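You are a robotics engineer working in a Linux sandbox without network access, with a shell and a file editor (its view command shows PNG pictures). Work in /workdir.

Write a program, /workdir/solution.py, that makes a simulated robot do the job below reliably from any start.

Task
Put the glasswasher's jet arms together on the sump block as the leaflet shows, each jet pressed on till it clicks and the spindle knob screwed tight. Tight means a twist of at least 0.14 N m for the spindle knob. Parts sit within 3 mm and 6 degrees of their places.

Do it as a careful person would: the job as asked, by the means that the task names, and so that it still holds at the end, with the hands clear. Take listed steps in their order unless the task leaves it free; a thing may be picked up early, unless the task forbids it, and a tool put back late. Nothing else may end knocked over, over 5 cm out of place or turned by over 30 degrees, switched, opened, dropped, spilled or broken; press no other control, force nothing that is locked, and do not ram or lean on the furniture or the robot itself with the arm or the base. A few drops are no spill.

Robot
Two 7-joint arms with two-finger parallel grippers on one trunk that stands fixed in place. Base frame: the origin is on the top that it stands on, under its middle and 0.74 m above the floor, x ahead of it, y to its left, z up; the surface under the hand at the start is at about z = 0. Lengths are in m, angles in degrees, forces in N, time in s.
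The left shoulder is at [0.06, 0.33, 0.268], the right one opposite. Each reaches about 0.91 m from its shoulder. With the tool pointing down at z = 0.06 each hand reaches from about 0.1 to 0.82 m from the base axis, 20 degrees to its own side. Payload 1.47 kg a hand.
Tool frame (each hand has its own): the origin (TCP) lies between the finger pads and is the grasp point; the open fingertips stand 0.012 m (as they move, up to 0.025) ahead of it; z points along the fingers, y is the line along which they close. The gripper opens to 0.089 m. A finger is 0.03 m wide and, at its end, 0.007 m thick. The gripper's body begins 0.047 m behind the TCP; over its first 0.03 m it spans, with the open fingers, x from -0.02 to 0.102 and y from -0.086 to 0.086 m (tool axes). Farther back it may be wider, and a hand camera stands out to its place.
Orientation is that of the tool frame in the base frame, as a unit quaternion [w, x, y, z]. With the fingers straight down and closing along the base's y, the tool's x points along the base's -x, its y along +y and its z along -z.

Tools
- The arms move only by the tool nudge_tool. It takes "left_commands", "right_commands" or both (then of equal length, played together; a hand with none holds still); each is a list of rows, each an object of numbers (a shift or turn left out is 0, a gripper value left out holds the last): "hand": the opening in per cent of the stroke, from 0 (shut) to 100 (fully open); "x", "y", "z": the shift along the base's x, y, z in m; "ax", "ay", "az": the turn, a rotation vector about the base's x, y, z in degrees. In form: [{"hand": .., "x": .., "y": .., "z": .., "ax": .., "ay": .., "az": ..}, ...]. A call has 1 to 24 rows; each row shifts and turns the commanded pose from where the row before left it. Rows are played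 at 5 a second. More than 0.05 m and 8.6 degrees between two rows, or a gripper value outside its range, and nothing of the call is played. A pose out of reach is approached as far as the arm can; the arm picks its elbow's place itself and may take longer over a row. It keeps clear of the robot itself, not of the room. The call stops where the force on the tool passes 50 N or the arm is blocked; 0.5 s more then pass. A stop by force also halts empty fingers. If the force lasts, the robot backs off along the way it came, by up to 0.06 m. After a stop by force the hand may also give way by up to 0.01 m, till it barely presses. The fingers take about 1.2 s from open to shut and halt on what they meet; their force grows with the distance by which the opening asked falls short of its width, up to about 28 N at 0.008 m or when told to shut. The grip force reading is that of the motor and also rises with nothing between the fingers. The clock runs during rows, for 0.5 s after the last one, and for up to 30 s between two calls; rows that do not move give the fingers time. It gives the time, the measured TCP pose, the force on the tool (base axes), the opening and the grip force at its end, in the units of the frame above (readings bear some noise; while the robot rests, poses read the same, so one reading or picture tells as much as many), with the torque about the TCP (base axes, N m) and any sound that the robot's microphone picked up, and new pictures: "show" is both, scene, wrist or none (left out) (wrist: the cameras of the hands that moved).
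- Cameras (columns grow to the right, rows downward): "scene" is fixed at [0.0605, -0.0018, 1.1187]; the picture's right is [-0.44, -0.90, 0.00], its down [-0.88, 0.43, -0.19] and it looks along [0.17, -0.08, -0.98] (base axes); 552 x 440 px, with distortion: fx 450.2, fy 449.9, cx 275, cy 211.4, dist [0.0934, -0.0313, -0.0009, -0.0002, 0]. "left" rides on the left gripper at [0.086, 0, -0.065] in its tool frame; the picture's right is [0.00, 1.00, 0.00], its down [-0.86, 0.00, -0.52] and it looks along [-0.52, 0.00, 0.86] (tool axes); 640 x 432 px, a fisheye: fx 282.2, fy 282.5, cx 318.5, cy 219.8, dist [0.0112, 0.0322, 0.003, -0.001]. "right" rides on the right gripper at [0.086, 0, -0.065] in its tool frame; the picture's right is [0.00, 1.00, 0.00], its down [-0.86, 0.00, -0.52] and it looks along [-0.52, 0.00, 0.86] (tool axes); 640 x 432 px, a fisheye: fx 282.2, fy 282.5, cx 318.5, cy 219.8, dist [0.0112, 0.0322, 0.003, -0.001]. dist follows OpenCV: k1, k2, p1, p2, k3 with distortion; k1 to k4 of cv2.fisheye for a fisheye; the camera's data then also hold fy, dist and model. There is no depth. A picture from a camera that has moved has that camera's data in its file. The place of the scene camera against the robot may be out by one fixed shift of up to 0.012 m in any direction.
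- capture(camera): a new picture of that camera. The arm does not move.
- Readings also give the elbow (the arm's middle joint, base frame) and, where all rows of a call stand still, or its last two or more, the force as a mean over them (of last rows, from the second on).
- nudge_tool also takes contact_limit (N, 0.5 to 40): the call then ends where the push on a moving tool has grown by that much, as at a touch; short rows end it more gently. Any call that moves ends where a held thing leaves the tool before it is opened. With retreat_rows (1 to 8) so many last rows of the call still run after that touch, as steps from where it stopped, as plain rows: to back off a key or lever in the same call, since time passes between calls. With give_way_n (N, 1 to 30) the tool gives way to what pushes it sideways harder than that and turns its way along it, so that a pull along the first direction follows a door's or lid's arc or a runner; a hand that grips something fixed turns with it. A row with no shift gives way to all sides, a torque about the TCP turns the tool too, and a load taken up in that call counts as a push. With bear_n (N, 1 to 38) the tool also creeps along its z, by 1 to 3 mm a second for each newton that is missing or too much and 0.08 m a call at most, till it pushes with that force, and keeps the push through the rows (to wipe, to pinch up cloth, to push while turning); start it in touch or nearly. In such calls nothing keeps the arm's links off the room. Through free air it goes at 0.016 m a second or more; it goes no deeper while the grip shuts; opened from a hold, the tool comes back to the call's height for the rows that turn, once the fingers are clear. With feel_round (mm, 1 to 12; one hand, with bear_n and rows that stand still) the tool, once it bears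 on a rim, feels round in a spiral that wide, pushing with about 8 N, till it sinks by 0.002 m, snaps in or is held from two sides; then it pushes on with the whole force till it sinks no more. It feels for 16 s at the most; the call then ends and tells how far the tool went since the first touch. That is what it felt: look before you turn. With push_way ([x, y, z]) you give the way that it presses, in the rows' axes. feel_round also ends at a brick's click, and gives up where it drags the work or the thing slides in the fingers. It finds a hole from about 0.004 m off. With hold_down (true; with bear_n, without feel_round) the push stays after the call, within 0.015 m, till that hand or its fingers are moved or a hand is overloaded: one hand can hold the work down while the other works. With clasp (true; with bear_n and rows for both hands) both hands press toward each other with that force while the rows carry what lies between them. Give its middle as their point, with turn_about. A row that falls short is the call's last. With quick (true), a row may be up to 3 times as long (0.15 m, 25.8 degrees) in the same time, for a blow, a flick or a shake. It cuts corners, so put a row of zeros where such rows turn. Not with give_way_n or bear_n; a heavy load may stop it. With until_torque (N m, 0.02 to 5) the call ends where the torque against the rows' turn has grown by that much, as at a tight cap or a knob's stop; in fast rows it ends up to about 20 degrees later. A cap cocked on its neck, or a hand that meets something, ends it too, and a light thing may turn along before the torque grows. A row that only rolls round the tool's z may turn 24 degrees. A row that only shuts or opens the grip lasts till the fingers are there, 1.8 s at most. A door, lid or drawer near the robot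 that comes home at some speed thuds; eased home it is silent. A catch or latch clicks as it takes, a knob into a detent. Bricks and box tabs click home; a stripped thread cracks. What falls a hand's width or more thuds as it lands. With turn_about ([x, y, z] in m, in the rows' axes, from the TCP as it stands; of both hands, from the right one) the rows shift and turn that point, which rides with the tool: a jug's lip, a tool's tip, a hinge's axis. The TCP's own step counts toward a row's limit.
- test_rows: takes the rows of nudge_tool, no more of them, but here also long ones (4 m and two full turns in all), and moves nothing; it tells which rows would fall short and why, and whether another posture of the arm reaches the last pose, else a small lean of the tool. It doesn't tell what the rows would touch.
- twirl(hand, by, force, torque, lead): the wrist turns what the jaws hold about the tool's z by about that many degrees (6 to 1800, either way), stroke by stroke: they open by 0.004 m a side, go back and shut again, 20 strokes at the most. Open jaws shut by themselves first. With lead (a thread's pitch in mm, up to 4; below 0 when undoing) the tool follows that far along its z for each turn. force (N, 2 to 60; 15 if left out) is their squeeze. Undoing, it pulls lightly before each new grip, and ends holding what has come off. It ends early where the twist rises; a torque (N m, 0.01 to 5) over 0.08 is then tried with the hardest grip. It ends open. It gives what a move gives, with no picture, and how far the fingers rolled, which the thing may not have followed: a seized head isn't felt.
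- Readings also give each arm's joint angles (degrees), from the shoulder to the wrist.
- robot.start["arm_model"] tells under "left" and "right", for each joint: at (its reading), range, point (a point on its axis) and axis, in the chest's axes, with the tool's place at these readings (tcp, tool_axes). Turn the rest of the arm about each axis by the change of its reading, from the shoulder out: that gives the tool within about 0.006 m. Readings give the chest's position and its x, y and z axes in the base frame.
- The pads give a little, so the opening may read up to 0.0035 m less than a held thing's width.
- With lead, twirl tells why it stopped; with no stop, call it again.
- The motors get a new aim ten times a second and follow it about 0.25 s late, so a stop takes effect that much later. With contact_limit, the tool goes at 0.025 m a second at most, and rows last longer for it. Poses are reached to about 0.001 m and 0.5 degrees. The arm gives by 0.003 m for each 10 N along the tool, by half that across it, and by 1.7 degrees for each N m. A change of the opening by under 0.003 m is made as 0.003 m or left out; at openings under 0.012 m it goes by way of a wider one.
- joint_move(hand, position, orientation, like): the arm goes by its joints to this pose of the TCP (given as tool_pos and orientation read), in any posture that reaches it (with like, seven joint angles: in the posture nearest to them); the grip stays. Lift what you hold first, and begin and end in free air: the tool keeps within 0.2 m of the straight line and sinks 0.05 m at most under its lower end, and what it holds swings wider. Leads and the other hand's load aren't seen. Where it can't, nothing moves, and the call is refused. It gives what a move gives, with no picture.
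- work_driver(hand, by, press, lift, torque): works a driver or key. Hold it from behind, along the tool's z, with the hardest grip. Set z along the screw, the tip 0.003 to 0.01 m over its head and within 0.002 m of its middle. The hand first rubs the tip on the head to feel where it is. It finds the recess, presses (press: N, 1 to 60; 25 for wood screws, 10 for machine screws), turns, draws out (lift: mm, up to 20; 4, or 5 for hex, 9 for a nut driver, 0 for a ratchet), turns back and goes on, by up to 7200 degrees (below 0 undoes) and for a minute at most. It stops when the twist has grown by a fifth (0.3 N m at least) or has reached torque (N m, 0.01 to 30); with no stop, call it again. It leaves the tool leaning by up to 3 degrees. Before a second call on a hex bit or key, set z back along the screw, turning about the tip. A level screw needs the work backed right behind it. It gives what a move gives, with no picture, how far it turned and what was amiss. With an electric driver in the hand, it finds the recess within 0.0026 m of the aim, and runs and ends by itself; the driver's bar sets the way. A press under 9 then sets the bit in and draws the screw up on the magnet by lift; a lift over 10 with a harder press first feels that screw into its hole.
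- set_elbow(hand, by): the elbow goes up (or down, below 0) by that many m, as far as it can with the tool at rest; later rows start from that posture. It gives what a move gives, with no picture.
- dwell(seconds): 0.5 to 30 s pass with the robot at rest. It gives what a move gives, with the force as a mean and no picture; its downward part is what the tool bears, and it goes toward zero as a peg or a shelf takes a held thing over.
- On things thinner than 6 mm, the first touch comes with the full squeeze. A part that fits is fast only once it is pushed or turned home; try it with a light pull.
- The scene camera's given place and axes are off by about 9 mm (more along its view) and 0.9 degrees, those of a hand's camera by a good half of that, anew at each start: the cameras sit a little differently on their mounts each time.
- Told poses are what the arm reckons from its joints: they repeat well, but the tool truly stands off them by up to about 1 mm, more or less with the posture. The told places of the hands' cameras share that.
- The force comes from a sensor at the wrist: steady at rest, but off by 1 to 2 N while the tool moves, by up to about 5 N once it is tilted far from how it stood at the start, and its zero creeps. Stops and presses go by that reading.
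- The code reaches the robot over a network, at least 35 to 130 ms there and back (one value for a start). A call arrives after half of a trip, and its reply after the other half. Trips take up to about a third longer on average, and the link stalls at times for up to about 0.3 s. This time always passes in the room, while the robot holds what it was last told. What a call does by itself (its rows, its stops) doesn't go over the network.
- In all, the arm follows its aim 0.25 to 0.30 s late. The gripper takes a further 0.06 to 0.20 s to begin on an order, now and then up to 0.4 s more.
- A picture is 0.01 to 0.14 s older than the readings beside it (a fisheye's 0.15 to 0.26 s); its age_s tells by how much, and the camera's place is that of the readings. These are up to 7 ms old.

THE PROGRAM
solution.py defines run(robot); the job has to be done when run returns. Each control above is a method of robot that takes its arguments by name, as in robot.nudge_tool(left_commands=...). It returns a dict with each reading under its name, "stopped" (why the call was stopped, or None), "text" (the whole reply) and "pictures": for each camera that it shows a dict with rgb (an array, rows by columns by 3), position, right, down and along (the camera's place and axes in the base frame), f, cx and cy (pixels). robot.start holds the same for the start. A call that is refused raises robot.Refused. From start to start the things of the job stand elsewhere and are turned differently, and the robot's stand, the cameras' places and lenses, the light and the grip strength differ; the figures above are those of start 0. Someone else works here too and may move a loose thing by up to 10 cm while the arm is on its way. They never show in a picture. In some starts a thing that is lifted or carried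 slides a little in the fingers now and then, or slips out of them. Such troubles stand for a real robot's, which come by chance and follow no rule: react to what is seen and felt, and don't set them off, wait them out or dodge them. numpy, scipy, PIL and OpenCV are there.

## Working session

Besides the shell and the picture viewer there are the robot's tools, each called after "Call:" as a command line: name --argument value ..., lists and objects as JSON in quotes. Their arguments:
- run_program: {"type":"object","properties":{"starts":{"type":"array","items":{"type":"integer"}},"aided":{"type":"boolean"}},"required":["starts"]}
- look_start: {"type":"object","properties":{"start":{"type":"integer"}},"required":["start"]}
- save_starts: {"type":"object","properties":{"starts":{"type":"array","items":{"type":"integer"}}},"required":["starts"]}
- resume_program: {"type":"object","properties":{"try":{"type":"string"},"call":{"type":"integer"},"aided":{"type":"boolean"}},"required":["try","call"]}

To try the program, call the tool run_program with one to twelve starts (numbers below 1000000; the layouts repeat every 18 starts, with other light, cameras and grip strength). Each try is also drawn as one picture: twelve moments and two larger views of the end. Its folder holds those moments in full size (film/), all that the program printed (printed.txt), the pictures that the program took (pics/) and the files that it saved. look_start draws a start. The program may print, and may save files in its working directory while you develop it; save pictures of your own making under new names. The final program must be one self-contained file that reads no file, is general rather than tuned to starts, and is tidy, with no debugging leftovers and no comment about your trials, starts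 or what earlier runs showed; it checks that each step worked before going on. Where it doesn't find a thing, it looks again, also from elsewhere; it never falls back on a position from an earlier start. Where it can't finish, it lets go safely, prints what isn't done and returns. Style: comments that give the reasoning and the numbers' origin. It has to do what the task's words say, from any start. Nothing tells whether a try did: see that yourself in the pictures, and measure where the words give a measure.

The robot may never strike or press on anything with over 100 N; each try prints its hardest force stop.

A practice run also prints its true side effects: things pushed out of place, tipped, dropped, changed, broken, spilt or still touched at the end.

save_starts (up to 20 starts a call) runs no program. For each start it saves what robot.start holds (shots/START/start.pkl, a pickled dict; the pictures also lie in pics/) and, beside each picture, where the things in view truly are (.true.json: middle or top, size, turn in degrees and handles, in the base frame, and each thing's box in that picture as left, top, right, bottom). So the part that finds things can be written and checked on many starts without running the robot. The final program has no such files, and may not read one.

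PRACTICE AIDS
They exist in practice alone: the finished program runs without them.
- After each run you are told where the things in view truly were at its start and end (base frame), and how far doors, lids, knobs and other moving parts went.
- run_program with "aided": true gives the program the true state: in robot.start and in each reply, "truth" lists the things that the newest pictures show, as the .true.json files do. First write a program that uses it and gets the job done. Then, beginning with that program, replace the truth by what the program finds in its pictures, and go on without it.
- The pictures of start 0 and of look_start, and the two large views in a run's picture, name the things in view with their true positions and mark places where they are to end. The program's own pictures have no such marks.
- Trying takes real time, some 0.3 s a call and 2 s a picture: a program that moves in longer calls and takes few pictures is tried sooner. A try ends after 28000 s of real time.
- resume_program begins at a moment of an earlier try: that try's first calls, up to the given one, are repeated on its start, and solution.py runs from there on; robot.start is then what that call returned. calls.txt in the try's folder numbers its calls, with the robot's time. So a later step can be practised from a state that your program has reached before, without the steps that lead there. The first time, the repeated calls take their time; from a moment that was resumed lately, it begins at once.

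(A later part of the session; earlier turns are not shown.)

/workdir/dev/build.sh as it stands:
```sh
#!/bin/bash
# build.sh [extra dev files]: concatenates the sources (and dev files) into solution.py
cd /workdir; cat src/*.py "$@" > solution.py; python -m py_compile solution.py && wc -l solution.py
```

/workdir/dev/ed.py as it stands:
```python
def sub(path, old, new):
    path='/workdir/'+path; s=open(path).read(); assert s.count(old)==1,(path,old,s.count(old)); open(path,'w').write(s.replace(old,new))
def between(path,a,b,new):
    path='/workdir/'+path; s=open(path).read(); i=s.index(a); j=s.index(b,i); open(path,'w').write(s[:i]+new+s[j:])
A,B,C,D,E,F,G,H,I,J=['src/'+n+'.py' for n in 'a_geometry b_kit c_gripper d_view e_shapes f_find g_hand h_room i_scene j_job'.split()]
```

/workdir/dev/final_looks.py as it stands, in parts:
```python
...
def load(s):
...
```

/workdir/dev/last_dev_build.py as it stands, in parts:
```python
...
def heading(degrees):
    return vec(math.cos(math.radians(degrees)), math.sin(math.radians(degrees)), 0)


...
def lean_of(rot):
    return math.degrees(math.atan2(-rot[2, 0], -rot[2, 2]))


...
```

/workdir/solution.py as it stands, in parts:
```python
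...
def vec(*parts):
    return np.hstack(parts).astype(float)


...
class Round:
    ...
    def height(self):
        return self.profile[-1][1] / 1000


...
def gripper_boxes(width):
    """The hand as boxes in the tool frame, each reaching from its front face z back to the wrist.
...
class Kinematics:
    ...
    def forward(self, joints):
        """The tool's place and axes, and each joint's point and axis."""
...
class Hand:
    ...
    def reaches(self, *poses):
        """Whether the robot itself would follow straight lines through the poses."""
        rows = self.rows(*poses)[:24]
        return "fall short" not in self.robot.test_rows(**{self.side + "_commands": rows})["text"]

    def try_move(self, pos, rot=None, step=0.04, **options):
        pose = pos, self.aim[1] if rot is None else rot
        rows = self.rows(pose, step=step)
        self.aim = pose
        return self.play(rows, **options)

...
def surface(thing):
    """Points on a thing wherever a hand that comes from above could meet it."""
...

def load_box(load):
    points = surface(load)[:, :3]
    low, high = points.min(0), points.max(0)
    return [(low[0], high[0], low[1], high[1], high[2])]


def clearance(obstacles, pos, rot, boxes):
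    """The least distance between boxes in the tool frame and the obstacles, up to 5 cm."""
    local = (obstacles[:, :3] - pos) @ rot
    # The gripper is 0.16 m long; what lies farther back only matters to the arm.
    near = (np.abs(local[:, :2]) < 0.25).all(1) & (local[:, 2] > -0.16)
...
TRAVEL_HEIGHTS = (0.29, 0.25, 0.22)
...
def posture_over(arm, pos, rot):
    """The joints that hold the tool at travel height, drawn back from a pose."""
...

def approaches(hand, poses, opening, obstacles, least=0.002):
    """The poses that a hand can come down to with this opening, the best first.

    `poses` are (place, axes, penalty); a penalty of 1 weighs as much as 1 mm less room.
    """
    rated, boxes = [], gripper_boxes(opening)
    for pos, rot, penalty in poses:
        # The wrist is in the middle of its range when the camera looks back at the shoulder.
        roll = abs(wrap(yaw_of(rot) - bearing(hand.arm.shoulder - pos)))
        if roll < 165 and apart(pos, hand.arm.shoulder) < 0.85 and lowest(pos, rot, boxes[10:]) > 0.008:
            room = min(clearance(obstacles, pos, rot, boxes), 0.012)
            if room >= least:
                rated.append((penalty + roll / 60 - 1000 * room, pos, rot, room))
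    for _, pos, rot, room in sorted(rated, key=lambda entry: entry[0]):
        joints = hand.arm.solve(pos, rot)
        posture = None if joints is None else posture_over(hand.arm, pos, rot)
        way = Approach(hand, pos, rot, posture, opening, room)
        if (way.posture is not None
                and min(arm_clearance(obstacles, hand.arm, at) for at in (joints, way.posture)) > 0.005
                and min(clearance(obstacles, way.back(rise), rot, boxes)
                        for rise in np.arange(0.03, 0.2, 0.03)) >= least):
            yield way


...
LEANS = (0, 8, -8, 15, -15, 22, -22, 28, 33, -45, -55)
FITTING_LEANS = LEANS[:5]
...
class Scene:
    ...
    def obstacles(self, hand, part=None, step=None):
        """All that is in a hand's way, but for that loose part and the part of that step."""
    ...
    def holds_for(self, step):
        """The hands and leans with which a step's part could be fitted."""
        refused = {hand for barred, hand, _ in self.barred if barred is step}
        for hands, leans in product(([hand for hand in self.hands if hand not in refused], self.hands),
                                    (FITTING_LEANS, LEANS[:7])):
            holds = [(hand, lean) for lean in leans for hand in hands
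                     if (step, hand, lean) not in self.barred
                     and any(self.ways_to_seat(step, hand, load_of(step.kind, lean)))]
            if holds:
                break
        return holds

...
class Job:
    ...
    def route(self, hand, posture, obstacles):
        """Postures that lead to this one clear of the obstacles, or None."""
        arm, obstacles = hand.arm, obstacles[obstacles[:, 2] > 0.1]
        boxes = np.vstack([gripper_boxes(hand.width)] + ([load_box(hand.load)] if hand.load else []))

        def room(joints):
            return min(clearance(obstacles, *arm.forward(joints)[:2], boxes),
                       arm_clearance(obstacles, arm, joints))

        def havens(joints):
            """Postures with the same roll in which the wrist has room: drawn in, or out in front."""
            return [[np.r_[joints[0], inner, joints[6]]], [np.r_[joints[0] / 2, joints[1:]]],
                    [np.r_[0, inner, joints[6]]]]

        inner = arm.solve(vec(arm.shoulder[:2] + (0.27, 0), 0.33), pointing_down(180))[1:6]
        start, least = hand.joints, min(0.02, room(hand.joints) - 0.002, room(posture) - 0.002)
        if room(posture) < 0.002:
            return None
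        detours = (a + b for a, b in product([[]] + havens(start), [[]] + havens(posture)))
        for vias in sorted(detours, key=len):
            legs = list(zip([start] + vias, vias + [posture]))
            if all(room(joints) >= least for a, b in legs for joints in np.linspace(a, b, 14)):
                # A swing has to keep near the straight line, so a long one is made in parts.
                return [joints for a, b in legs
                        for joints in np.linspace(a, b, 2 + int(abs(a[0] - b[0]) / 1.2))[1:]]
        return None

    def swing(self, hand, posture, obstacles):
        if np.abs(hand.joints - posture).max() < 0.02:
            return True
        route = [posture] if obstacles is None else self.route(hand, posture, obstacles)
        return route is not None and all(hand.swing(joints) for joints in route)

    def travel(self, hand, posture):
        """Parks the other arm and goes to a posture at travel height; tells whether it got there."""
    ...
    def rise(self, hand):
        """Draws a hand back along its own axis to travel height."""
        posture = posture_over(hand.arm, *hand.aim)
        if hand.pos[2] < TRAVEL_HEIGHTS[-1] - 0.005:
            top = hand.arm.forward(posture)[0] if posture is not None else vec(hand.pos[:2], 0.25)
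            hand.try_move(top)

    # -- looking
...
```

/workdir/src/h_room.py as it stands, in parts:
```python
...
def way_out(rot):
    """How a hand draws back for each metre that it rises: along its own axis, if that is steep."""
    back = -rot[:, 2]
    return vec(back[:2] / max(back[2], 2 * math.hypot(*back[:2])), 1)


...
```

```bash
cd /workdir; paste <(grep capture runs/073_start224/calls.txt | head -40) <(ls runs/073_start224/pics | grep png | grep -v ^000 | head -40); sed -n 60,140p runs/073_start224/calls.txt | tr '\n' ';'
```

```text
5 7.5 s capture	006_left.png
9 12.2 s capture	011_left.png
13 18.5 s capture	016_left.png
17 22.9 s capture	021_left.png
21 27.2 s capture	026_left.png
26 36.3 s capture	032_right.png
30 43.9 s capture	037_right.png
34 48.5 s capture	042_right.png
38 53.8 s capture	047_right.png
45 71.2 s capture	056_right.png
54 83.1 s capture	067_right.png
57 85.8 s capture	070_right.png
64 99.2 s capture	078_right.png
71 108.2 s capture	087_right.png
80 119.5 s capture	097_right.png
83 122.3 s capture	101_right.png
90 135.0 s capture	109_right.png
97 144.5 s capture	117_right.png
108 156.1 s capture	129_right.png
115 183.6 s capture	138_right.png
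128 203.2 s capture	153_left.png
138 217.2 s capture	164_left.png
142 221.4 s capture	168_left.png
146 227.3 s capture	173_left.png
150 232.2 s capture	177_left.png
154 236.6 s capture	181_left.png
160 246.7 s capture	188_right.png
164 253.5 s capture	193_right.png
168 257.3 s capture	197_right.png
172 261.1 s capture	201_right.png
180 282.6 s capture	210_left.png
198 309.3 s capture	230_left.png
208 326.0 s capture	241_right.png
228 354.6 s capture	262_left.png
240 373.5 s capture	275_left.png
246 382.5 s capture	282_left.png
256 397.4 s capture	292_right.png
265 406.6 s capture	302_right.png
269 409.2 s capture	306_right.png
288 428.3 s capture	326_right.png
60 95.8 s nudge_tool;61 97.1 s nudge_tool;62 98.1 s nudge_tool;63 99.0 s nudge_tool;64 99.2 s capture;65 100.9 s nudge_tool;66 104.2 s joint_move;67 105.6 s nudge_tool;68 105.7 s test_rows;69 107.3 s nudge_tool;70 108.2 s nudge_tool;71 108.2 s capture;72 110.5 s test_rows;73 111.4 s nudge_tool;74 112.9 s nudge_tool;75 115.0 s nudge_tool;76 116.8 s nudge_tool;77 118.5 s joint_move;78 118.6 s test_rows;79 119.5 s nudge_tool;80 119.5 s capture;81 121.3 s nudge_tool;82 122.2 s nudge_tool;83 122.3 s capture;84 123.3 s nudge_tool;85 124.4 s nudge_tool;86 132.0 s nudge_tool;87 133.1 s nudge_tool;88 134.1 s nudge_tool;89 134.9 s nudge_tool;90 135.0 s capture;91 136.7 s nudge_tool;92 139.7 s joint_move;93 141.8 s nudge_tool;94 141.9 s test_rows;95 143.5 s nudge_tool;96 144.4 s nudge_tool;97 144.5 s capture;98 144.7 s test_rows;99 145.7 s nudge_tool;100 146.9 s nudge_tool;101 148.3 s nudge_tool;102 150.4 s nudge_tool;103 152.9 s joint_move;104 153.0 s test_rows;105 153.1 s test_rows;106 154.3 s nudge_tool;107 156.0 s nudge_tool;108 156.1 s capture;109 157.1 s nudge_tool;110 158.9 s nudge_tool;111 179.8 s nudge_tool;112 181.7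 s nudge_tool;113 182.7 s nudge_tool;114 183.6 s nudge_tool;115 183.6 s capture;116 185.2 s nudge_tool;117 190.4 s joint_move;118 192.4 s joint_move;119 194.2 s joint_move;120 196.1 s joint_move;121 197.9 s nudge_tool;122 198.0 s test_rows;123 199.6 s joint_move;124 200.6 s nudge_tool;125 200.7 s test_rows;126 202.3 s nudge_tool;127 203.2 s nudge_tool;128 203.2 s capture;129 203.5 s test_rows;130 205.1 s nudge_tool;131 207.0 s nudge_tool;132 208.2 s nudge_tool;133 209.3 s nudge_tool;134 211.4 s joint_move;135 214.2 s joint_move;136 216.3 s nudge_tool;137 217.2 s nudge_tool;138 217.2 s capture;139 219.6 s joint_move;140 220.4 s nudge_tool;
```

```bash
cd /workdir; python3 - <<'EOF'
import cv2,numpy as np,json
r='runs/073_start224/'
ims=[]
for n in ('138_right','153_left','164_left','168_left','173_left','177_left'):
    im=cv2.imread(r+'pics/'+n+'.png'); j=json.load(open(r+'pics/'+n+'.json')); print(n,np.round(j['position'],3))
    cv2.putText(im,n,(10,25),0,0.8,(0,255,255),2); ims.append(im)
cv2.imwrite('view/s224.png',np.vstack([np.hstack(ims[:2]),np.hstack(ims[2:4]),np.hstack(ims[4:])]))
EOF
```

```text
138_right [ 0.393 -0.134  0.234]
153_left [ 0.313 -0.317  0.14 ]
164_left [0.349 0.164 0.344]
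168_left [0.362 0.1   0.345]
173_left [0.505 0.22  0.345]
177_left [0.386 0.05  0.345]
```

View /workdir/view/s224.png

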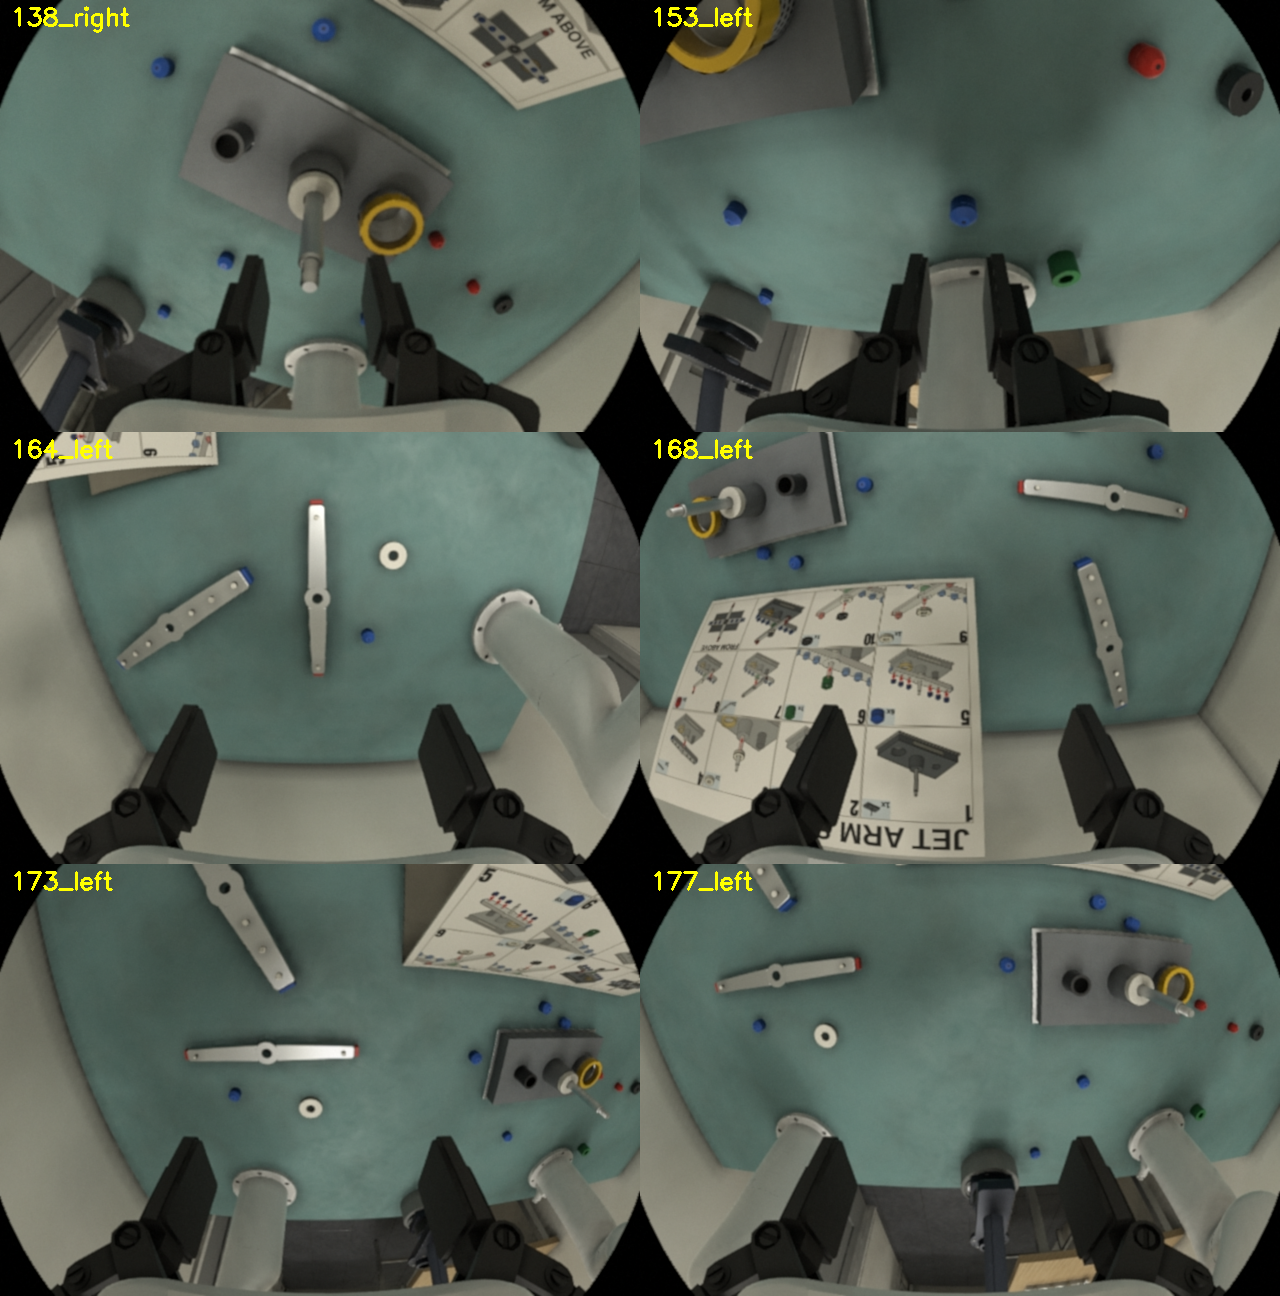

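```bash
cd /workdir; cat dev/peek_text.py; cp dev/peek_text.py solution.py
```

```text
def run(robot):
    r = robot.start
    print("STOPPED:", r["stopped"])
    print(r["text"][:900])
```

Call:
resume_program --try "073_start224" --call 133 --aided true

```text
start 224: the program ran to its end; ended at 209 s after 0 calls; force stops 0; side effects: sa blue0 is still touched; picture: runs/074_start224/film.png
truly, at the start (base frame, m): filter middle [0.39, -0.383, 0.025], turned 60.0 degrees; overflow pipe middle [0.304, -0.361, 0.026], turned -154.0 degrees; slip ring middle [0.259, 0.234, 0.005], turned 123.0 degrees; slip ring middle [0.355, 0.115, 0.005], turned 8.0 degrees; wash arm middle [0.559, 0.322, 0.014], turned 28.0 degrees; spacer middle [0.117, -0.407, 0.011], turned 76.0 degrees; rinse arm middle [0.352, 0.289, 0.011], turned -90.0 degrees; blue jet middle [0.182, -0.321, 0.009], turned -144.0 degrees; blue jet middle [0.183, -0.133, 0.009], turned 40.0 degrees; blue jet middle [0.041, -0.079, 0.009], turned -115.0 degrees; blue jet middle [0.427, -0.118, 0.009], turned -81.0 degrees; blue jet middle [0.284, 0.345, 0.009], turned 106.0 degrees; blue jet middle [0.344, -0.007, 0.009], turned -152.0 degrees; red jet middle [0.289, -0.413, 0.009], turned 94.0 degrees; red jet middle [0.318, -0.317, 0.009], turned 24.0 degrees; spindle knob middle [0.286, -0.488, 0.008], turned 26.0 degrees
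truly, at the end (base frame, m): filter middle [0.325, -0.237, 0.033], turned 130.0 degrees; overflow pipe middle [0.325, -0.1, 0.034], turned 156.0 degrees; slip ring middle [0.259, 0.234, 0.005], turned 123.0 degrees; slip ring middle [0.324, -0.169, 0.071], turned -15.0 degrees; wash arm middle [0.559, 0.322, 0.014], turned 28.0 degrees; spacer middle [0.117, -0.407, 0.011], turned 76.0 degrees; rinse arm middle [0.352, 0.289, 0.011], turned -90.0 degrees; blue jet middle [0.183, -0.133, 0.009], turned 40.0 degrees; blue jet middle [0.041, -0.079, 0.009], turned -115.0 degrees; blue jet middle [0.427, -0.118, 0.009], turned -81.0 degrees; blue jet middle [0.284, 0.345, 0.009], turned 106.0 degrees; blue jet middle [0.344, -0.007, 0.009], turned -152.0 degrees; red jet middle [0.289, -0.413, 0.009], turned 94.0 degrees; red jet middle [0.318, -0.317, 0.009], turned 24.0 degrees; spindle knob middle [0.286, -0.488, 0.008], turned 26.0 degrees; sump block middle [0.324, -0.169, 0.078], turned -90.0 degrees
STOPPED: None
time_s: 209.3
left_tool_pos: [0.1906, -0.3198, 0.0912]
left_orientation: [-0.001, 0.992, -0.001, -0.13]
left_contact_force: [0.8, 0.1, -0.3]
left_torque: [-0.01, 0.12, 0.0]
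left_width: 0.0179
left_grasp_force: 27.4
left_joint angles: [56.7, 54.4, 30.0, 64.6, -10.2, 69.2, 80.0]
left_elbow: [0.1831, 0.0941, 0.402]
left hand out of reach, approached as far as the arm can: row 2 (row 2: the arm would meet the other arm; short by 0.012 m and 0.0 degrees)
right_tool_pos: [0.1743, -0.5748, 0.3301]
right_orientation: [0.0, 0.843, -0.538, -0.001]
right_contact_force: [-0.5, -0.2, -0.1]
right_torque: [0.03, -0.08, -0.01]
right_width: 0.0439
right_grasp_force: 0.1
right_joint angles: [-65.6, -41.0, 0.4, 135.0, 0.2, 86.1, -0.2]
right_elbow: [-0.0031, -0.1911, 0.5239]
left joints allow a turn about the tool's z of: [70.0, -80.0]
chest position: [-0.0001, -0.0, 0.2679]
chest axes: [[1.0, 0.0, 0.0], [0
```

Call:
resume_program --try "073_start224" --call 134 --aided true

```text
start 224: the program ran to its end; ended at 211 s after 0 calls; force stops 0; side effects: none; picture: runs/075_start224/film.png
truly, at the start (base frame, m): filter middle [0.39, -0.383, 0.025], turned 60.0 degrees; overflow pipe middle [0.304, -0.361, 0.026], turned -154.0 degrees; slip ring middle [0.259, 0.234, 0.005], turned 123.0 degrees; slip ring middle [0.355, 0.115, 0.005], turned 8.0 degrees; wash arm middle [0.559, 0.322, 0.014], turned 28.0 degrees; spacer middle [0.117, -0.407, 0.011], turned 76.0 degrees; rinse arm middle [0.352, 0.289, 0.011], turned -90.0 degrees; blue jet middle [0.182, -0.321, 0.009], turned -144.0 degrees; blue jet middle [0.183, -0.133, 0.009], turned 40.0 degrees; blue jet middle [0.041, -0.079, 0.009], turned -115.0 degrees; blue jet middle [0.427, -0.118, 0.009], turned -81.0 degrees; blue jet middle [0.284, 0.345, 0.009], turned 106.0 degrees; blue jet middle [0.344, -0.007, 0.009], turned -152.0 degrees; red jet middle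 [0.289, -0.413, 0.009], turned 94.0 degrees; red jet middle [0.318, -0.317, 0.009], turned 24.0 degrees; spindle knob middle [0.286, -0.488, 0.008], turned 26.0 degrees
truly, at the end (base frame, m): filter middle [0.344, -0.217, 0.033], turned 141.0 degrees; overflow pipe middle [0.333, -0.08, 0.034], turned 173.0 degrees; slip ring middle [0.259, 0.234, 0.005], turned 123.0 degrees; slip ring middle [0.338, -0.148, 0.071], turned 12.0 degrees; wash arm middle [0.559, 0.322, 0.014], turned 28.0 degrees; spacer middle [0.117, -0.407, 0.011], turned 76.0 degrees; rinse arm middle [0.352, 0.289, 0.011], turned -90.0 degrees; blue jet middle [0.425, -0.156, 0.009], turned 142.0 degrees; blue jet middle [0.183, -0.133, 0.009], turned 40.0 degrees; blue jet middle [0.041, -0.079, 0.009], turned -115.0 degrees; blue jet middle [0.43, -0.115, 0.009], turned -81.0 degrees; blue jet middle [0.344, -0.007, 0.009], turned -152.0 degrees; red jet middle [0.289, -0.413, 0.009], turned 94.0 degrees; red jet middle [0.318, -0.317, 0.009], turned 24.0 degrees; spindle knob middle [0.286, -0.488, 0.008], turned 26.0 degrees; sump block middle [0.338, -0.148, 0.078], turned -86.0 degrees
STOPPED: stopped (left hand): the held thing left the tool; the commanded pose is now the measured one
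time_s: 211.4
left_tool_pos: [0.3755, -0.0988, 0.2286]
left_orientation: [-0.021, 0.967, -0.226, -0.114]
left_contact_force: [4.4, 2.4, 4.1]
left_torque: [-0.26, 0.32, 0.11]
left_width: 0.0
left_grasp_force: 21.0
left_joint angles: [41.0, 22.5, 12.5, 86.4, 1.8, 83.2, 26.3]
left_elbow: [0.1731, 0.2171, 0.519]
right_tool_pos: [0.1745, -0.5745, 0.3301]
right_orientation: [0.0, 0.843, -0.537, -0.001]
right_contact_force: [-0.7, -0.1, 0.3]
right_torque: [0.01, -0.11, 0.0]
right_width: 0.0439
right_grasp_force: 0.1
right_joint angles: [-65.6, -41.0, 0.4, 135.0, 0.2, 86.1, -0.2]
right_elbow: [-0.0031, -0.1911, 0.5239]
chest position: [-0.0001, 0.0003, 0.2679]
chest axes: [[1.0, 0.0005, 0.0001], [-0.0005, 1.0, -0.0002], [-0.0001, 0.0002, 1.0]]
heard: thud
stopped (left hand): the held thing left the tool; the commanded pose is now the measured one
```

```bash
cd /workdir; dev/build.sh; cmp solution.py dev/final_v6.py && echo same
```

```text
2395 solution.py
same
```

```bash
cd /workdir; cat > dev/x20.py <<'EOF'


def run(robot):
    r = robot.start
    print([k for k in r])
    pos = np.array(r["left_tool_pos"]); w, x, y, z = r["left_orientation"]
    rot = Rotation.from_quat([x, y, z, w]).as_matrix()
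    print(pos, r["left_width"], lean_of(rot), way_out(rot))
    def rows(*targets):
        out, here = [], pos
        for t in targets:
            n = math.ceil(max(np.linalg.norm(t - here) / 0.04, 1e-6))
            out += [dict(zip("xyz", ((t - here) / n).tolist()))] * n
            here = t
        return out
    low = pos + (0.016 - pos[2]) * way_out(rot)
    top = pos + (0.29 - pos[2]) * way_out(rot)
    for name, t in (("down", [low]), ("down-up", [low, top]), ("up", [top])):
        print(name, robot.test_rows(left_commands=rows(*t))["text"][:400])
    for yaw in range(0, 360, 45):
        via = pos + 0.02 * heading(yaw)
        print(yaw, robot.test_rows(left_commands=rows(via, top + 0.02 * heading(yaw)))["text"][:200])
EOF
dev/build.sh dev/x20.py; cat dev/blob.py dev/x14.py | head -80; cat dev/wrap.py
```

```text
2417 solution.py
# blob.py RUN TAG: writes dev/_blob.py with that state and the arm model; prints the call to resume from
import sys,pickle,re
run,tag=sys.argv[1:3]; s=int(re.search(r'start(\d+)',run)[1])
st=pickle.load(open(f'/workdir/shots/{s%18}/start.pkl','rb'))
open('/workdir/dev/_blob.py','w').write('BLOB = %r\nARM_MODEL = %r\n'%(open(f'/workdir/runs/{run}/state_{tag}.pkl','rb').read(),st['arm_model']))
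log=open(f'/workdir/runs/{run}/log.txt').read(); t=float(re.search(r'STATE %s after call \d+ time ([\d.]+)'%tag,log)[1])
calls=[c.split() for c in open(f'/workdir/runs/{run}/calls.txt').read().strip().split('\n')]
print('resume at',[c for c in calls if abs(float(c[1])-t)<0.35])


def run(robot):
    job = Job(robot); sc = job.scene
    def grab(step):
        hand = job.fetch(step); job.check_load(hand, hand.look())
    globals()['ATTEMPTS'] = 4
    print('STEP 0'); print('DROPPED'); print('RESULT', job.insist(grab, WASH if WHICH == 'w' else RINSE))
_pick = Job.pick
def _pick2(self, part, way):
    try: return _pick(self, part, way)
    finally: print('TRUTH', [(t['centre'], t['tilt']) for t in self.robot.truth or [] if t['name'] == part.kind.name])
Job.pick = _pick2


# ---- development wrapper: logs calls, keeps pictures with their poses
import sys as _sys, pickle as _pickle, time as _time, traceback as _tb
class _Proxy:
    def __init__(s, robot):
        s._r = robot; s.start = robot.start; s.Refused = robot.Refused; s.n = 0; s.last = robot.start; s.shots = 0; s.truth = None
    def __getattr__(s, name):
        f = getattr(s._r, name)
        def call(**kw):
            s.n += 1
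            h = kw.get('hand') or kw.get('camera') or ('left' if 'left_commands' in kw else 'right')
            short = {k: v for k, v in kw.items() if not k.endswith('commands') and k not in ('hand', 'orientation', 'camera', 'like')}
            if 'position' in short: short['position'] = np.round(short['position'], 3).tolist()
            rows = kw.get(h + '_commands')
            if rows is not None:
                tot = {k: round(sum(r.get(k, 0) for r in rows) * (1000 if len(k) == 1 else 1), 1) for k in ('x', 'y', 'z', 'ax', 'ay', 'az')}
                short['rows'] = '%d %s' % (len(rows), ' '.join('%s%+g' % kv for kv in tot.items() if kv[1])) + ''.join(' hand=%.0f' % r['hand'] for r in rows if 'hand' in r)
            try: r = f(**kw)
            except s.Refused as e:
                print('  #%d %s %s %s REFUSED %s' % (s.n, name, h, short, e)); raise
            if name == 'capture':
                d = {k: v for k, v in s.last.items() if k not in ('pictures', 'arm_model')}; d['pictures'] = r['pictures']; d['truth'] = s.truth = r.get('truth')
                _pickle.dump(d, open('snap_%03d_%s.pkl' % (s.n, h), 'wb')); print('  #%d capture %s' % (s.n, h))
            elif name == 'test_rows':
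                if 'fall short' in r['text']: print('  #%d test_rows %s %s: %s' % (s.n, h, short, r['text'][:300]))
            else:
                s.last = r
                extra = {k: v for k, v in r.items() if not k.startswith(('left_', 'right_', 'chest', 'left joints', 'right joints', 'stopped', 'head')) and k not in ('text', 'pictures', 'time_s', 'stopped', 'truth', 'taken')}
                print('  #%d %s %s %s -> %s F%s T%s w%.1f g%.0f t%.0f %s %s' % (s.n, name.split('_')[0], h[0], short, np.round(np.array(r[h + '_tool_pos']) * 1000, 1).tolist(), r[h + '_contact_force'], np.round(r[h + '_torque'], 2).tolist(), r[h + '_width'] * 1000, r[h + '_grasp_force'], r['time_s'], (r['stopped'] or '').split('; the commanded')[0].replace('the force on the tool changed by as much as was asked', 'TOUCH').replace('stopped in row', 'row').replace(' (left hand)', '').replace(' (right hand)', ''), extra or ''))
                if VERBOSE and (name in ('twirl',) or 'feel_round' in kw or 'bear_n' in kw): print('     TEXT', [l for l in r['text'].split('\n') if not l.startswith(('head', 'left_', 'right_', 'chest', 'time_s', 'left joints', 'right joints'))])
            _sys.stdout.flush()
            return r
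        return call
VERBOSE = False
_inner = run
def run(robot):
    np.set_printoptions(suppress=True, linewidth=200)
    out = _sys.stdout; _sys.stdout = open('log.txt', 'w'); t0 = _time.process_time()
    try: _inner(_Proxy(robot))
    except SystemError: pass
    except Exception:
        _tb.print_exc(file=_sys.stdout); print('CRASH', _tb.format_exc()[-250:], file=out)
    print('cpu %.0f' % (_time.process_time() - t0)); _sys.stdout.flush(); _sys.stdout = out


def _enc(t):
    if isinstance(t, Thing): return ('THING', getattr(t.kind, 'name', t.kind), t.pos, t.rot)
    if isinstance(t, (Round, JetArm)): return ('KIND', t.name)
    if isinstance(t, (list, tuple)): return type(t)(_enc(x) for x in t)
    if isinstance(t, dict): return {k: _enc(v) for k, v in t.items()}
    return t
def _dec(t):
    K = {k.name: k for k in ROUND_KINDS + (WASH_ARM, RINSE_ARM)}
    if isinstance(t, tuple) and len(t) == 4 and isinstance(t[0], str) and t[0] == 'THING': return Thing(K.get(t[1], t[1]), t[2], t[3])
    if isinstance(t, tuple) and len(t) == 3 and isinstance(t[0], str): return Thing(K.get(t[0], t[0]), t[1], t[2])
    if isinstance(t, tuple) and len(t) == 2 and isinstance(t[0], str) and t[0] == 'KIND': return K[t[1]]
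    if isinstance(t, (list, tuple)): return type(t)(_dec(x) for x in t)
    if isinstance(t, dict): return {k: _dec(v) for k, v in t.items()}
    return t
def save_state(job, tag):
    d = dict(job.__dict__); d.pop('robot', None); d['hands'] = [(h.mount, h.load) for h in job.hands]
    _pickle.dump(_enc(d), open('state_%s.pkl' % tag, 'wb')); print('STATE', tag, 'after call', job.hands[0].robot.n)
def load_state(job, blob):
    d = _dec(_pickle.loads(blob))
    for h, (m, l) in zip(job.hands, d.pop('hands')):
        h.mount, h.load = m, l; print('mount', h.side, np.round(m * ([1e3] * 3 + [57.3] * 3), 2))
    job.__dict__.update(d)
```

Call:
resume_program --try "073_start224" --call 133

```text
start 224: the program ran to its end; ended at 210 s after 11 calls; force stops 0; side effects: sa blue0 is still touched; picture: runs/076_start224/film.png
truly, at the start (base frame, m): filter middle [0.39, -0.383, 0.025], turned 60.0 degrees; overflow pipe middle [0.304, -0.361, 0.026], turned -154.0 degrees; slip ring middle [0.259, 0.234, 0.005], turned 123.0 degrees; slip ring middle [0.355, 0.115, 0.005], turned 8.0 degrees; wash arm middle [0.559, 0.322, 0.014], turned 28.0 degrees; spacer middle [0.117, -0.407, 0.011], turned 76.0 degrees; rinse arm middle [0.352, 0.289, 0.011], turned -90.0 degrees; blue jet middle [0.182, -0.321, 0.009], turned -144.0 degrees; blue jet middle [0.183, -0.133, 0.009], turned 40.0 degrees; blue jet middle [0.041, -0.079, 0.009], turned -115.0 degrees; blue jet middle [0.427, -0.118, 0.009], turned -81.0 degrees; blue jet middle [0.284, 0.345, 0.009], turned 106.0 degrees; blue jet middle [0.344, -0.007, 0.009], turned -152.0 degrees; red jet middle [0.289, -0.413, 0.009], turned 94.0 degrees; red jet middle [0.318, -0.317, 0.009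], turned 24.0 degrees; spindle knob middle [0.286, -0.488, 0.008], turned 26.0 degrees
truly, at the end (base frame, m): filter middle [0.325, -0.237, 0.033], turned 130.0 degrees; overflow pipe middle [0.325, -0.1, 0.034], turned 156.0 degrees; slip ring middle [0.324, -0.169, 0.071], turned -15.0 degrees; wash arm middle [0.559, 0.322, 0.014], turned 28.0 degrees; spacer middle [0.117, -0.407, 0.011], turned 76.0 degrees; rinse arm middle [0.352, 0.289, 0.011], turned -90.0 degrees; blue jet middle [0.182, -0.32, 0.069], turned -144.0 degrees; blue jet middle [0.183, -0.133, 0.009], turned 40.0 degrees; blue jet middle [0.041, -0.079, 0.009], turned -115.0 degrees; blue jet middle [0.427, -0.118, 0.009], turned -81.0 degrees; blue jet middle [0.284, 0.345, 0.009], turned 106.0 degrees; red jet middle [0.289, -0.413, 0.009], turned 94.0 degrees; red jet middle [0.318, -0.317, 0.009], turned 24.0 degrees; spindle knob middle [0.286, -0.488, 0.008], turned 26.0 degrees; sump block middle [0.324, -0.169, 0.078], turned -90.0 degrees; jet arm leaflet middle [0.565, -0.09, 0.133], turned -89.0 degrees
n', 'right_contact_force', 'right_torque', 'right_width', 'right_grasp_force', 'right_joint angles', 'right_elbow', "left joints allow a turn about the tool's z of", 'chest position', 'chest axes', 'pictures', 'arm_model']
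[ 0.1906 -0.3198  0.0912] 0.0179 14.932058749067625 [ 0.26667452 -0.00232019  1.        ]
down every row is in reach
down-up left hand would fall short: row 5, 6, 7, 8, 9, 10 (row 5: the arm would meet the other arm; short by 0.028 m and 0.0 degrees; no clear posture reaches the last pose from here; it does with the tool turned by [-20.0, -21.0, 5.0] degrees about the base axes)
up left hand would fall short: row 1, 2, 3, 4, 5, 6 (row 1: the arm would meet the other arm; short by 0.034 m and 0.0 degrees; no clear posture reaches the last pose from here; it does with the tool turned by [-20.0, -21.0, 5.0] degrees about the base axes)
0 left hand would fall short: row 5, 6, 7 (row 5: the arm is stretched; short by 0.008 m and 0.0 degrees; no clear posture reaches the last pose from here; it does with the tool turned by [-20.0, -21.0,
45 left hand would fall short: row 2, 3, 4, 5, 6, 7 (row 2: the arm would meet the other arm; short by 0.007 m and 0.0 degrees; no clear posture reaches the last pose from here; it does with the tool tur
90 left hand would fall short: row 1, 2, 3, 4, 5, 6, 7 (row 1: the arm would meet the other arm; short by 0.012 m and 0.0 degrees; no clear posture reaches the last pose from here; it does with the tool 
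135 left hand would fall short: row 1, 2, 3, 4, 5, 6, 7 (row 1: the arm would meet the other arm; short by 0.019 m and 0.0 degrees; no clear posture reaches the last pose from here; it does with the tool 
180 left hand would fall short: row 1, 2, 3, 4, 5, 6, 7 (row 1: the arm would meet the other arm; short by 0.02 m and 0.0 degrees; no clear posture reaches the last pose from here; it does with the tool t
225 left hand would fall short: row 1, 2, 3, 4, 5, 6, 7 (row 1: the arm would meet the other arm; short by 0.017 m and 0.0 degrees; no clear posture reaches the last pose from here; it does with the tool 
270 left hand would fall short: row 2, 3, 4, 5, 6, 7 (row 2: the arm would meet the other arm; short by 0.02 m and 0.0 degrees; no clear posture reaches the last pose from here; it does with the tool turn
315 left hand would fall short: row 5, 6, 7 (row 5: the arm is stretched; short by 0.035 m and 0.0 degrees; no clear posture reaches the last pose from here; it does with the tool turned by [-20.0, -21.0,
```

Call:
resume_program --try "073_start224" --call 128

```text
start 224: the program ran to its end; ended at 204 s after 11 calls; force stops 0; side effects: none; picture: runs/077_start224/film.png
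truly, at the start (base frame, m): filter middle [0.39, -0.383, 0.025], turned 60.0 degrees; overflow pipe middle [0.304, -0.361, 0.026], turned -154.0 degrees; slip ring middle [0.259, 0.234, 0.005], turned 123.0 degrees; slip ring middle [0.355, 0.115, 0.005], turned 8.0 degrees; wash arm middle [0.559, 0.322, 0.014], turned 28.0 degrees; spacer middle [0.117, -0.407, 0.011], turned 76.0 degrees; rinse arm middle [0.352, 0.289, 0.011], turned -90.0 degrees; blue jet middle [0.182, -0.321, 0.009], turned -144.0 degrees; blue jet middle [0.183, -0.133, 0.009], turned 40.0 degrees; blue jet middle [0.041, -0.079, 0.009], turned -115.0 degrees; blue jet middle [0.427, -0.118, 0.009], turned -81.0 degrees; blue jet middle [0.284, 0.345, 0.009], turned 106.0 degrees; blue jet middle [0.344, -0.007, 0.009], turned -152.0 degrees; red jet middle [0.289, -0.413, 0.009], turned 94.0 degrees; red jet middle [0.318, -0.317, 0.009], turned 24.0 degrees; spindle knob middle [0.286, -0.488, 0.008], turned 26.0 degrees
truly, at the end (base frame, m): filter middle [0.325, -0.237, 0.033], turned 130.0 degrees; overflow pipe middle [0.325, -0.1, 0.034], turned 156.0 degrees; slip ring middle [0.259, 0.234, 0.005], turned 123.0 degrees; slip ring middle [0.324, -0.169, 0.071], turned -15.0 degrees; wash arm middle [0.559, 0.322, 0.014], turned 28.0 degrees; spacer middle [0.117, -0.407, 0.011], turned 76.0 degrees; rinse arm middle [0.352, 0.289, 0.011], turned -90.0 degrees; blue jet middle [0.182, -0.321, 0.009], turned -144.0 degrees; blue jet middle [0.183, -0.133, 0.009], turned 40.0 degrees; blue jet middle [0.041, -0.079, 0.009], turned -115.0 degrees; blue jet middle [0.427, -0.118, 0.009], turned -81.0 degrees; blue jet middle [0.284, 0.345, 0.009], turned 106.0 degrees; red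 jet middle [0.289, -0.413, 0.009], turned 94.0 degrees; red jet middle [0.318, -0.317, 0.009], turned 24.0 degrees; spindle knob middle [0.286, -0.488, 0.008], turned 26.0 degrees; sump block middle [0.324, -0.169, 0.078], turned -90.0 degrees
ce', 'left_joint angles', 'left_elbow', 'right_tool_pos', 'right_orientation', 'right_contact_force', 'right_torque', 'right_width', 'right_grasp_force', 'right_joint angles', 'right_elbow', 'chest position', 'chest axes', 'taken', 'pictures', 'arm_model']
[ 0.2136 -0.3168  0.099 ] 0.0232 14.931933384400484 [ 2.66676317e-01 -2.68826932e-04  1.00000000e+00]
down every row is in reach
down-up left hand would fall short: row 10, 11 (row 10: the arm is stretched; short by 0.033 m and 0.0 degrees; no clear posture reaches the last pose from here; it does with the tool turned by [-20.0, -21.0, 5.0] degrees about the base axes)
up left hand would fall short: row 4, 5 (row 4: the arm is stretched; short by 0.029 m and 0.0 degrees; no clear posture reaches the last pose from here; it does with the tool turned by [-20.0, -21.0, 5.0] degrees about the base axes)
0 left hand would fall short: row 4, 5, 6 (row 4: the arm is stretched; short by 0.008 m and 0.0 degrees; no clear posture reaches the last pose from here; it does with the tool turned by [-20.0, -21.0,
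45 left hand would fall short: row 5, 6 (row 5: the arm is stretched; short by 0.011 m and 0.0 degrees; no clear posture reaches the last pose from here; it does with the tool turned by [-20.0, -21.0, 5.
90 left hand would fall short: row 6 (row 6: the arm is stretched; short by 0.028 m and 0.0 degrees; no clear posture reaches the last pose from here; it does with the tool turned by [-10.0, -11.0, 3.0] 
135 left hand would fall short: row 2, 3, 4, 5, 6 (row 2: the arm would meet the other arm; short by 0.04 m and 0.0 degrees; no clear posture reaches the last pose from here; it does with the tool turned 
180 left hand would fall short: row 1, 2, 3, 4, 5, 6 (row 1: the arm would meet the other arm; short by 0.006 m and 0.0 degrees; no clear posture reaches the last pose from here; it does with the tool tur
225 left hand would fall short: row 2, 3, 4, 5, 6 (row 2: the arm would meet the other arm; short by 0.03 m and 0.0 degrees; no clear posture reaches the last pose from here; it does with the tool turned 
270 left hand would fall short: row 4, 5, 6 (row 4: the arm is stretched; short by 0.04 m and 0.0 degrees; no clear posture reaches the last pose from here; it does with the tool turned by [-20.0, -21.0, 
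315 left hand would fall short: row 4, 5, 6 (row 4: the arm is stretched; short by 0.04 m and 0.0 degrees; no clear posture reaches the last pose from here; it does with the tool turned by [-20.0, -21.0,
```

```bash
cd /workdir; dev/build.sh; cmp solution.py dev/final_v6.py && echo same
```

```text
2395 solution.py
same
```

```bash
cd /workdir; python3 - <<'EOF'
exec(open('/workdir/dev/ed.py').read())
sub(H, '''def load_box(load):
    points = surface(load)[:, :3]
    low, high = points.min(0), points.max(0)
    return [(low[0], high[0], low[1], high[1], high[2])]
''', '''def load_box(load):
    points = surface(load)[:, :3]
    low, high = points.min(0), points.max(0)
    return [(low[0], high[0], low[1], high[1], high[2])]


def hand_boxes(hand):
    """A gripper as it is now, with what it holds."""
    return np.vstack([gripper_boxes(hand.width)] + ([load_box(hand.load)] if hand.load else []))
''')
sub(H, '''def approaches(hand, poses, opening, obstacles, least=0.002):''', '''def is_up(hand):
    return hand.pos[2] > TRAVEL_HEIGHTS[-1] - 0.005


def ways_up(hand, obstacles):
    """Places at travel height to draw a hand back to: along its own axis, or else aslant past all else."""
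    pos, rot = hand.aim
    posture = posture_over(hand.arm, pos, rot)
    if posture is not None:
        yield hand.arm.forward(posture)[0]
    for aside, yaw in [(0, 0), *product((0.03, 0.06), range(0, 360, 45))]:
        top = pos + (TRAVEL_HEIGHTS[-1] - pos[2]) * way_out(rot) + aside * heading(yaw)
        if not aside or all(clearance(obstacles, at, rot, hand_boxes(hand)) > 0.002
                            for at in np.linspace(pos, top, 12)[1:]):
            yield top


def approaches(hand, poses, opening, obstacles, least=0.002):''')
sub(J, '''        arm, obstacles = hand.arm, obstacles[obstacles[:, 2] > 0.1]
        boxes = np.vstack([gripper_boxes(hand.width)] + ([load_box(hand.load)] if hand.load else []))
''', '''        arm, boxes, obstacles = hand.arm, hand_boxes(hand), obstacles[obstacles[:, 2] > 0.1]
''')
sub(J, '''        if np.abs(hand.joints - posture).max() < 0.02:
            return True
        route =''', '''        if np.abs(hand.joints - posture).max() < 0.02:
            return True
        # Begun any lower, a swing would sweep the hand through the work.
        if not self.rise(hand):
            return False
        route =''')
sub(J, '''        """Draws a hand back along its own axis to travel height."""
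        posture = posture_over(hand.arm, *hand.aim)
        if hand.pos[2] < TRAVEL_HEIGHTS[-1] - 0.005:
            top = hand.arm.forward(posture)[0] if posture is not None else vec(hand.pos[:2], 0.25)
            hand.try_move(top)
''', '''        """Draws a hand back by the first way that the robot accepts; tells whether it is at travel height."""
        for top in () if is_up(hand) else ways_up(hand, self.scene.obstacles(hand)):
            if hand.reaches((top, hand.aim[1])):
                hand.try_move(top)
                break
        return is_up(hand)
''')
sub(I, '''        refused = {hand for barred, hand, _ in self.barred if barred is step}
        for hands, leans in product(([hand for hand in self.hands if hand not in refused], self.hands),
                                    (FITTING_LEANS, LEANS[:7])):
''', '''        refused = {hand for barred, hand, _ in self.barred if barred is step}
        willing = [hand for hand in self.hands if hand not in refused]
        # The steepest leans come last; it takes a seat within 12 cm of an arm's base to need them.
        for hands, leans in (*product((willing, self.hands), (FITTING_LEANS, LEANS[:7])),
                             (self.hands, LEANS[:9])):
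''')
EOF
dev/build.sh; python3 - <<'EOF'
import pickle
for s in range(18):
    r=pickle.load(open(f'/workdir/shots/{s}/start.pkl','rb')); print(s,r['left_tool_pos'][2],r['right_tool_pos'][2],end=' | ')
EOF
grep -n "def obstacles" -A10 solution.py; grep -n "self.rise" solution.py; cat dev/wrap2.py
```

```text
2422 solution.py
0 0.3166 0.3109 | 1 0.2515 0.3395 | 2 0.3191 0.359 | 3 0.3175 0.3338 | 4 0.342 0.2759 | 5 0.3543 0.3576 | 6 0.3537 0.2822 | 7 0.3083 0.2646 | 8 0.3186 0.2796 | 9 0.2518 0.3312 | 10 0.3212 0.3231 | 11 0.28 0.3366 | 12 0.2987 0.329 | 13 0.264 0.251 | 14 0.2548 0.3494 | 15 0.2582 0.3587 | 16 0.2296 0.2541 | 17 0.2892 0.345 | 1684:    def obstacles(self, hand, part=None, step=None):
1685-        """All that is in a hand's way, but for that loose part and the part of that step."""
1686-        # For a part that lies on the block, the fingertips have to come close to its top.
1687-        sunk = 0.004 if part and part.floor else 0
1688-        things = [Thing("block", self.block.pos - sunk * UP, self.block.rot)]
1689-        things += [thing for thing in self.loose if thing is not part]
1690-        idle = self.other(hand)
1691-        return np.vstack([self.fixed, resting_arm(idle.arm, self.parked[idle])]
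1692-                         + [surface(thing) for thing in things + self.fitted(step)])
1693-
1694-    def find_all(self, views):
1931:        if not self.rise(hand):
2078:            self.rise(hand)
2095:        self.rise(hand)
2116:        self.rise(hand)
2234:        self.rise(hand)
2307:                return self.rise(hand)
2344:        self.rise(hand)
2378:            self.rise(hand)
2385:            self.rise(hand)


# ---- development hooks: log every fit, keep the state after each step
_fit_thing = fit_thing
def fit_thing(views, thing, spread, search=(), axes=np.eye(3), edges=edges_of):
    new, worth = _fit_thing(views, thing, spread, search, axes, edges)
    who = _sys._getframe(1).f_code.co_name
    if who not in ('<listcomp>', 'find_block', 'find_jet_arm', 'fit_loose'):
        extra = ''
        if who == 'check_load' and search: who = 'rival'
        if 0:
            fr, w2 = _fit_thing(views, thing, (0.003, 0.0004, 0.003, 0, 4, spread[5]), (), axes, edges)
            v = views[0]; l = fr.seen_from(v.tool_pos, v.tool_rot)
            extra = 'free %s tilt %.1f w%.2f' % ((l.pos * 1e3).round(1), Rotation.from_matrix(thing.rot.T @ fr.rot).as_rotvec(degrees=True)[1], w2)
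        print('FIT %s %s d%s r%s at %s yaw %.1f worth %.2f %s' % (who, getattr(thing.kind, 'name', thing.kind), (((new.pos - thing.pos) @ axes) * 1e3).round(1), Rotation.from_matrix(thing.rot.T @ new.rot).as_rotvec(degrees=True).round(1), (new.pos * 1e3).round(1), new.yaw, worth, extra))
    return new, worth
_calibrate = calibrate
def calibrate(views):
    m = _calibrate(views); print('CAL', np.round(m * ([1e3] * 3 + [57.3] * 3), 2)); return m
def _save(job, tag):
    sc = job.scene; ix = lambda s: STEPS.index(s)
    d = {k: v for k, v in sc.__dict__.items() if k not in ('hands', 'done', 'turned', 'fixed', 'parked', 'barred', 'clicked')}
    d['fixed'] = sc.fixed.astype(np.float32); d['done'] = [ix(s) for s in sc.done]; d['turned'] = {ix(s): v for s, v in sc.turned.items()}; d['hands'] = [(h.mount, h.load) for h in job.hands]
    _pickle.dump(_enc(d), open('state_%s.pkl' % tag, 'wb')); print('STATE', tag, 'after call', job.hands[0].robot.n, 'time', job.hands[0].robot.last['time_s'])
    for h in job.hands:
        if tag == 'sv': print('mount', h.side, np.round(h.mount * ([1e3] * 3 + [57.3] * 3), 3))
def _load(job, blob):
    d = _dec(_pickle.loads(blob)); sc = job.scene
    for h, (m, l) in zip(job.hands, d.pop('hands')):
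        h.mount, h.load = m, l; print('mount', h.side, np.round(m * ([1e3] * 3 + [57.3] * 3), 3))
    sc.done = [STEPS[i] for i in d.pop('done')]; sc.turned = {STEPS[i]: v for i, v in d.pop('turned').items()}; d['fixed'] = d['fixed'].astype(float)
    sc.__dict__.update(d); f = sc.fixed[sc.fixed[:, 3] == 0]; sc.fixed = np.vstack([fixtures(job.hands, (f[:, 0].max(), f[:, 1].min(), f[:, 1].max())), surface(sc.leaflet)]); sc.parked = {h: parking(h, sc.fixed) for h in job.hands}; sc.clicked = [s for s in sc.done if s.arm]; sc.yaws = sc.yaws or [sc.block.yaw]
def _hook(name, after=None, before=None):
    f = getattr(Job, name)
    def g(self, *a, **k):
        if before: before(self, *a)
        r = f(self, *a, **k)
        if after: after(self, *a)
        return r
    g.__name__ = name; setattr(Job, name, g)
def _surveyed(job):
    sc = job.scene
    print('SURVEY', '; '.join('%s %s%s' % (getattr(t.kind, 'name', t.kind), (t.pos[:2] * 1e3).round().astype(int), '' if isinstance(t.kind, Round) and t.rot[2, 2] > .9 else ' %.0f' % t.yaw) for t in [sc.block, sc.leaflet] + sc.loose), 'MISSING', [k.name for k in sc.missing()])
    if not hasattr(job, '_sv'): job._sv = 1; _save(job, 'sv')
    if globals().get('STOP_AT') == 'sv': raise SystemError('stop')
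def _stepped(job, step):
    _save(job, str(STEPS.index(step)))
    if globals().get('STOP_AT') == STEPS.index(step): raise SystemError('stop')
_hook('survey', _surveyed)
_hook('fit', _stepped, lambda job, step: print('STEP', STEPS.index(step), step.kind.name, step.x))
_hook('square', None, lambda job, step: print('STEP square', step.kind.name))
_hook('set_down', lambda job, hand, *a: print('LEFT AT', job.scene.loose[-1].pos.round(3), round(job.scene.loose[-1].tilt)), lambda job, hand, lean, *a: print('SETDOWN', hand.load.kind.name, lean))
_hook('has_tipped', None, lambda job, hand: print('TIPCHECK'))
_hook('tamp', None, lambda job, step: print('TAMP'))
_hook('pick', None, lambda job, part, way: print('PICK', part.kind.name, way.hand.side, part.pos.round(3), 'tilt %.0f yaw %.0f lean %.0f' % (part.tilt, yaw_of(way.rot), lean_of(way.rot))))
_init = Job.__init__
def _init2(self, robot):
    if 'BLOB' in globals(): robot.start.setdefault('arm_model', ARM_MODEL)
    _init(self, robot)
    if 'BLOB' in globals(): _load(self, BLOB); self._sv = 1
Job.__init__ = _init2
VERBOSE = True
```

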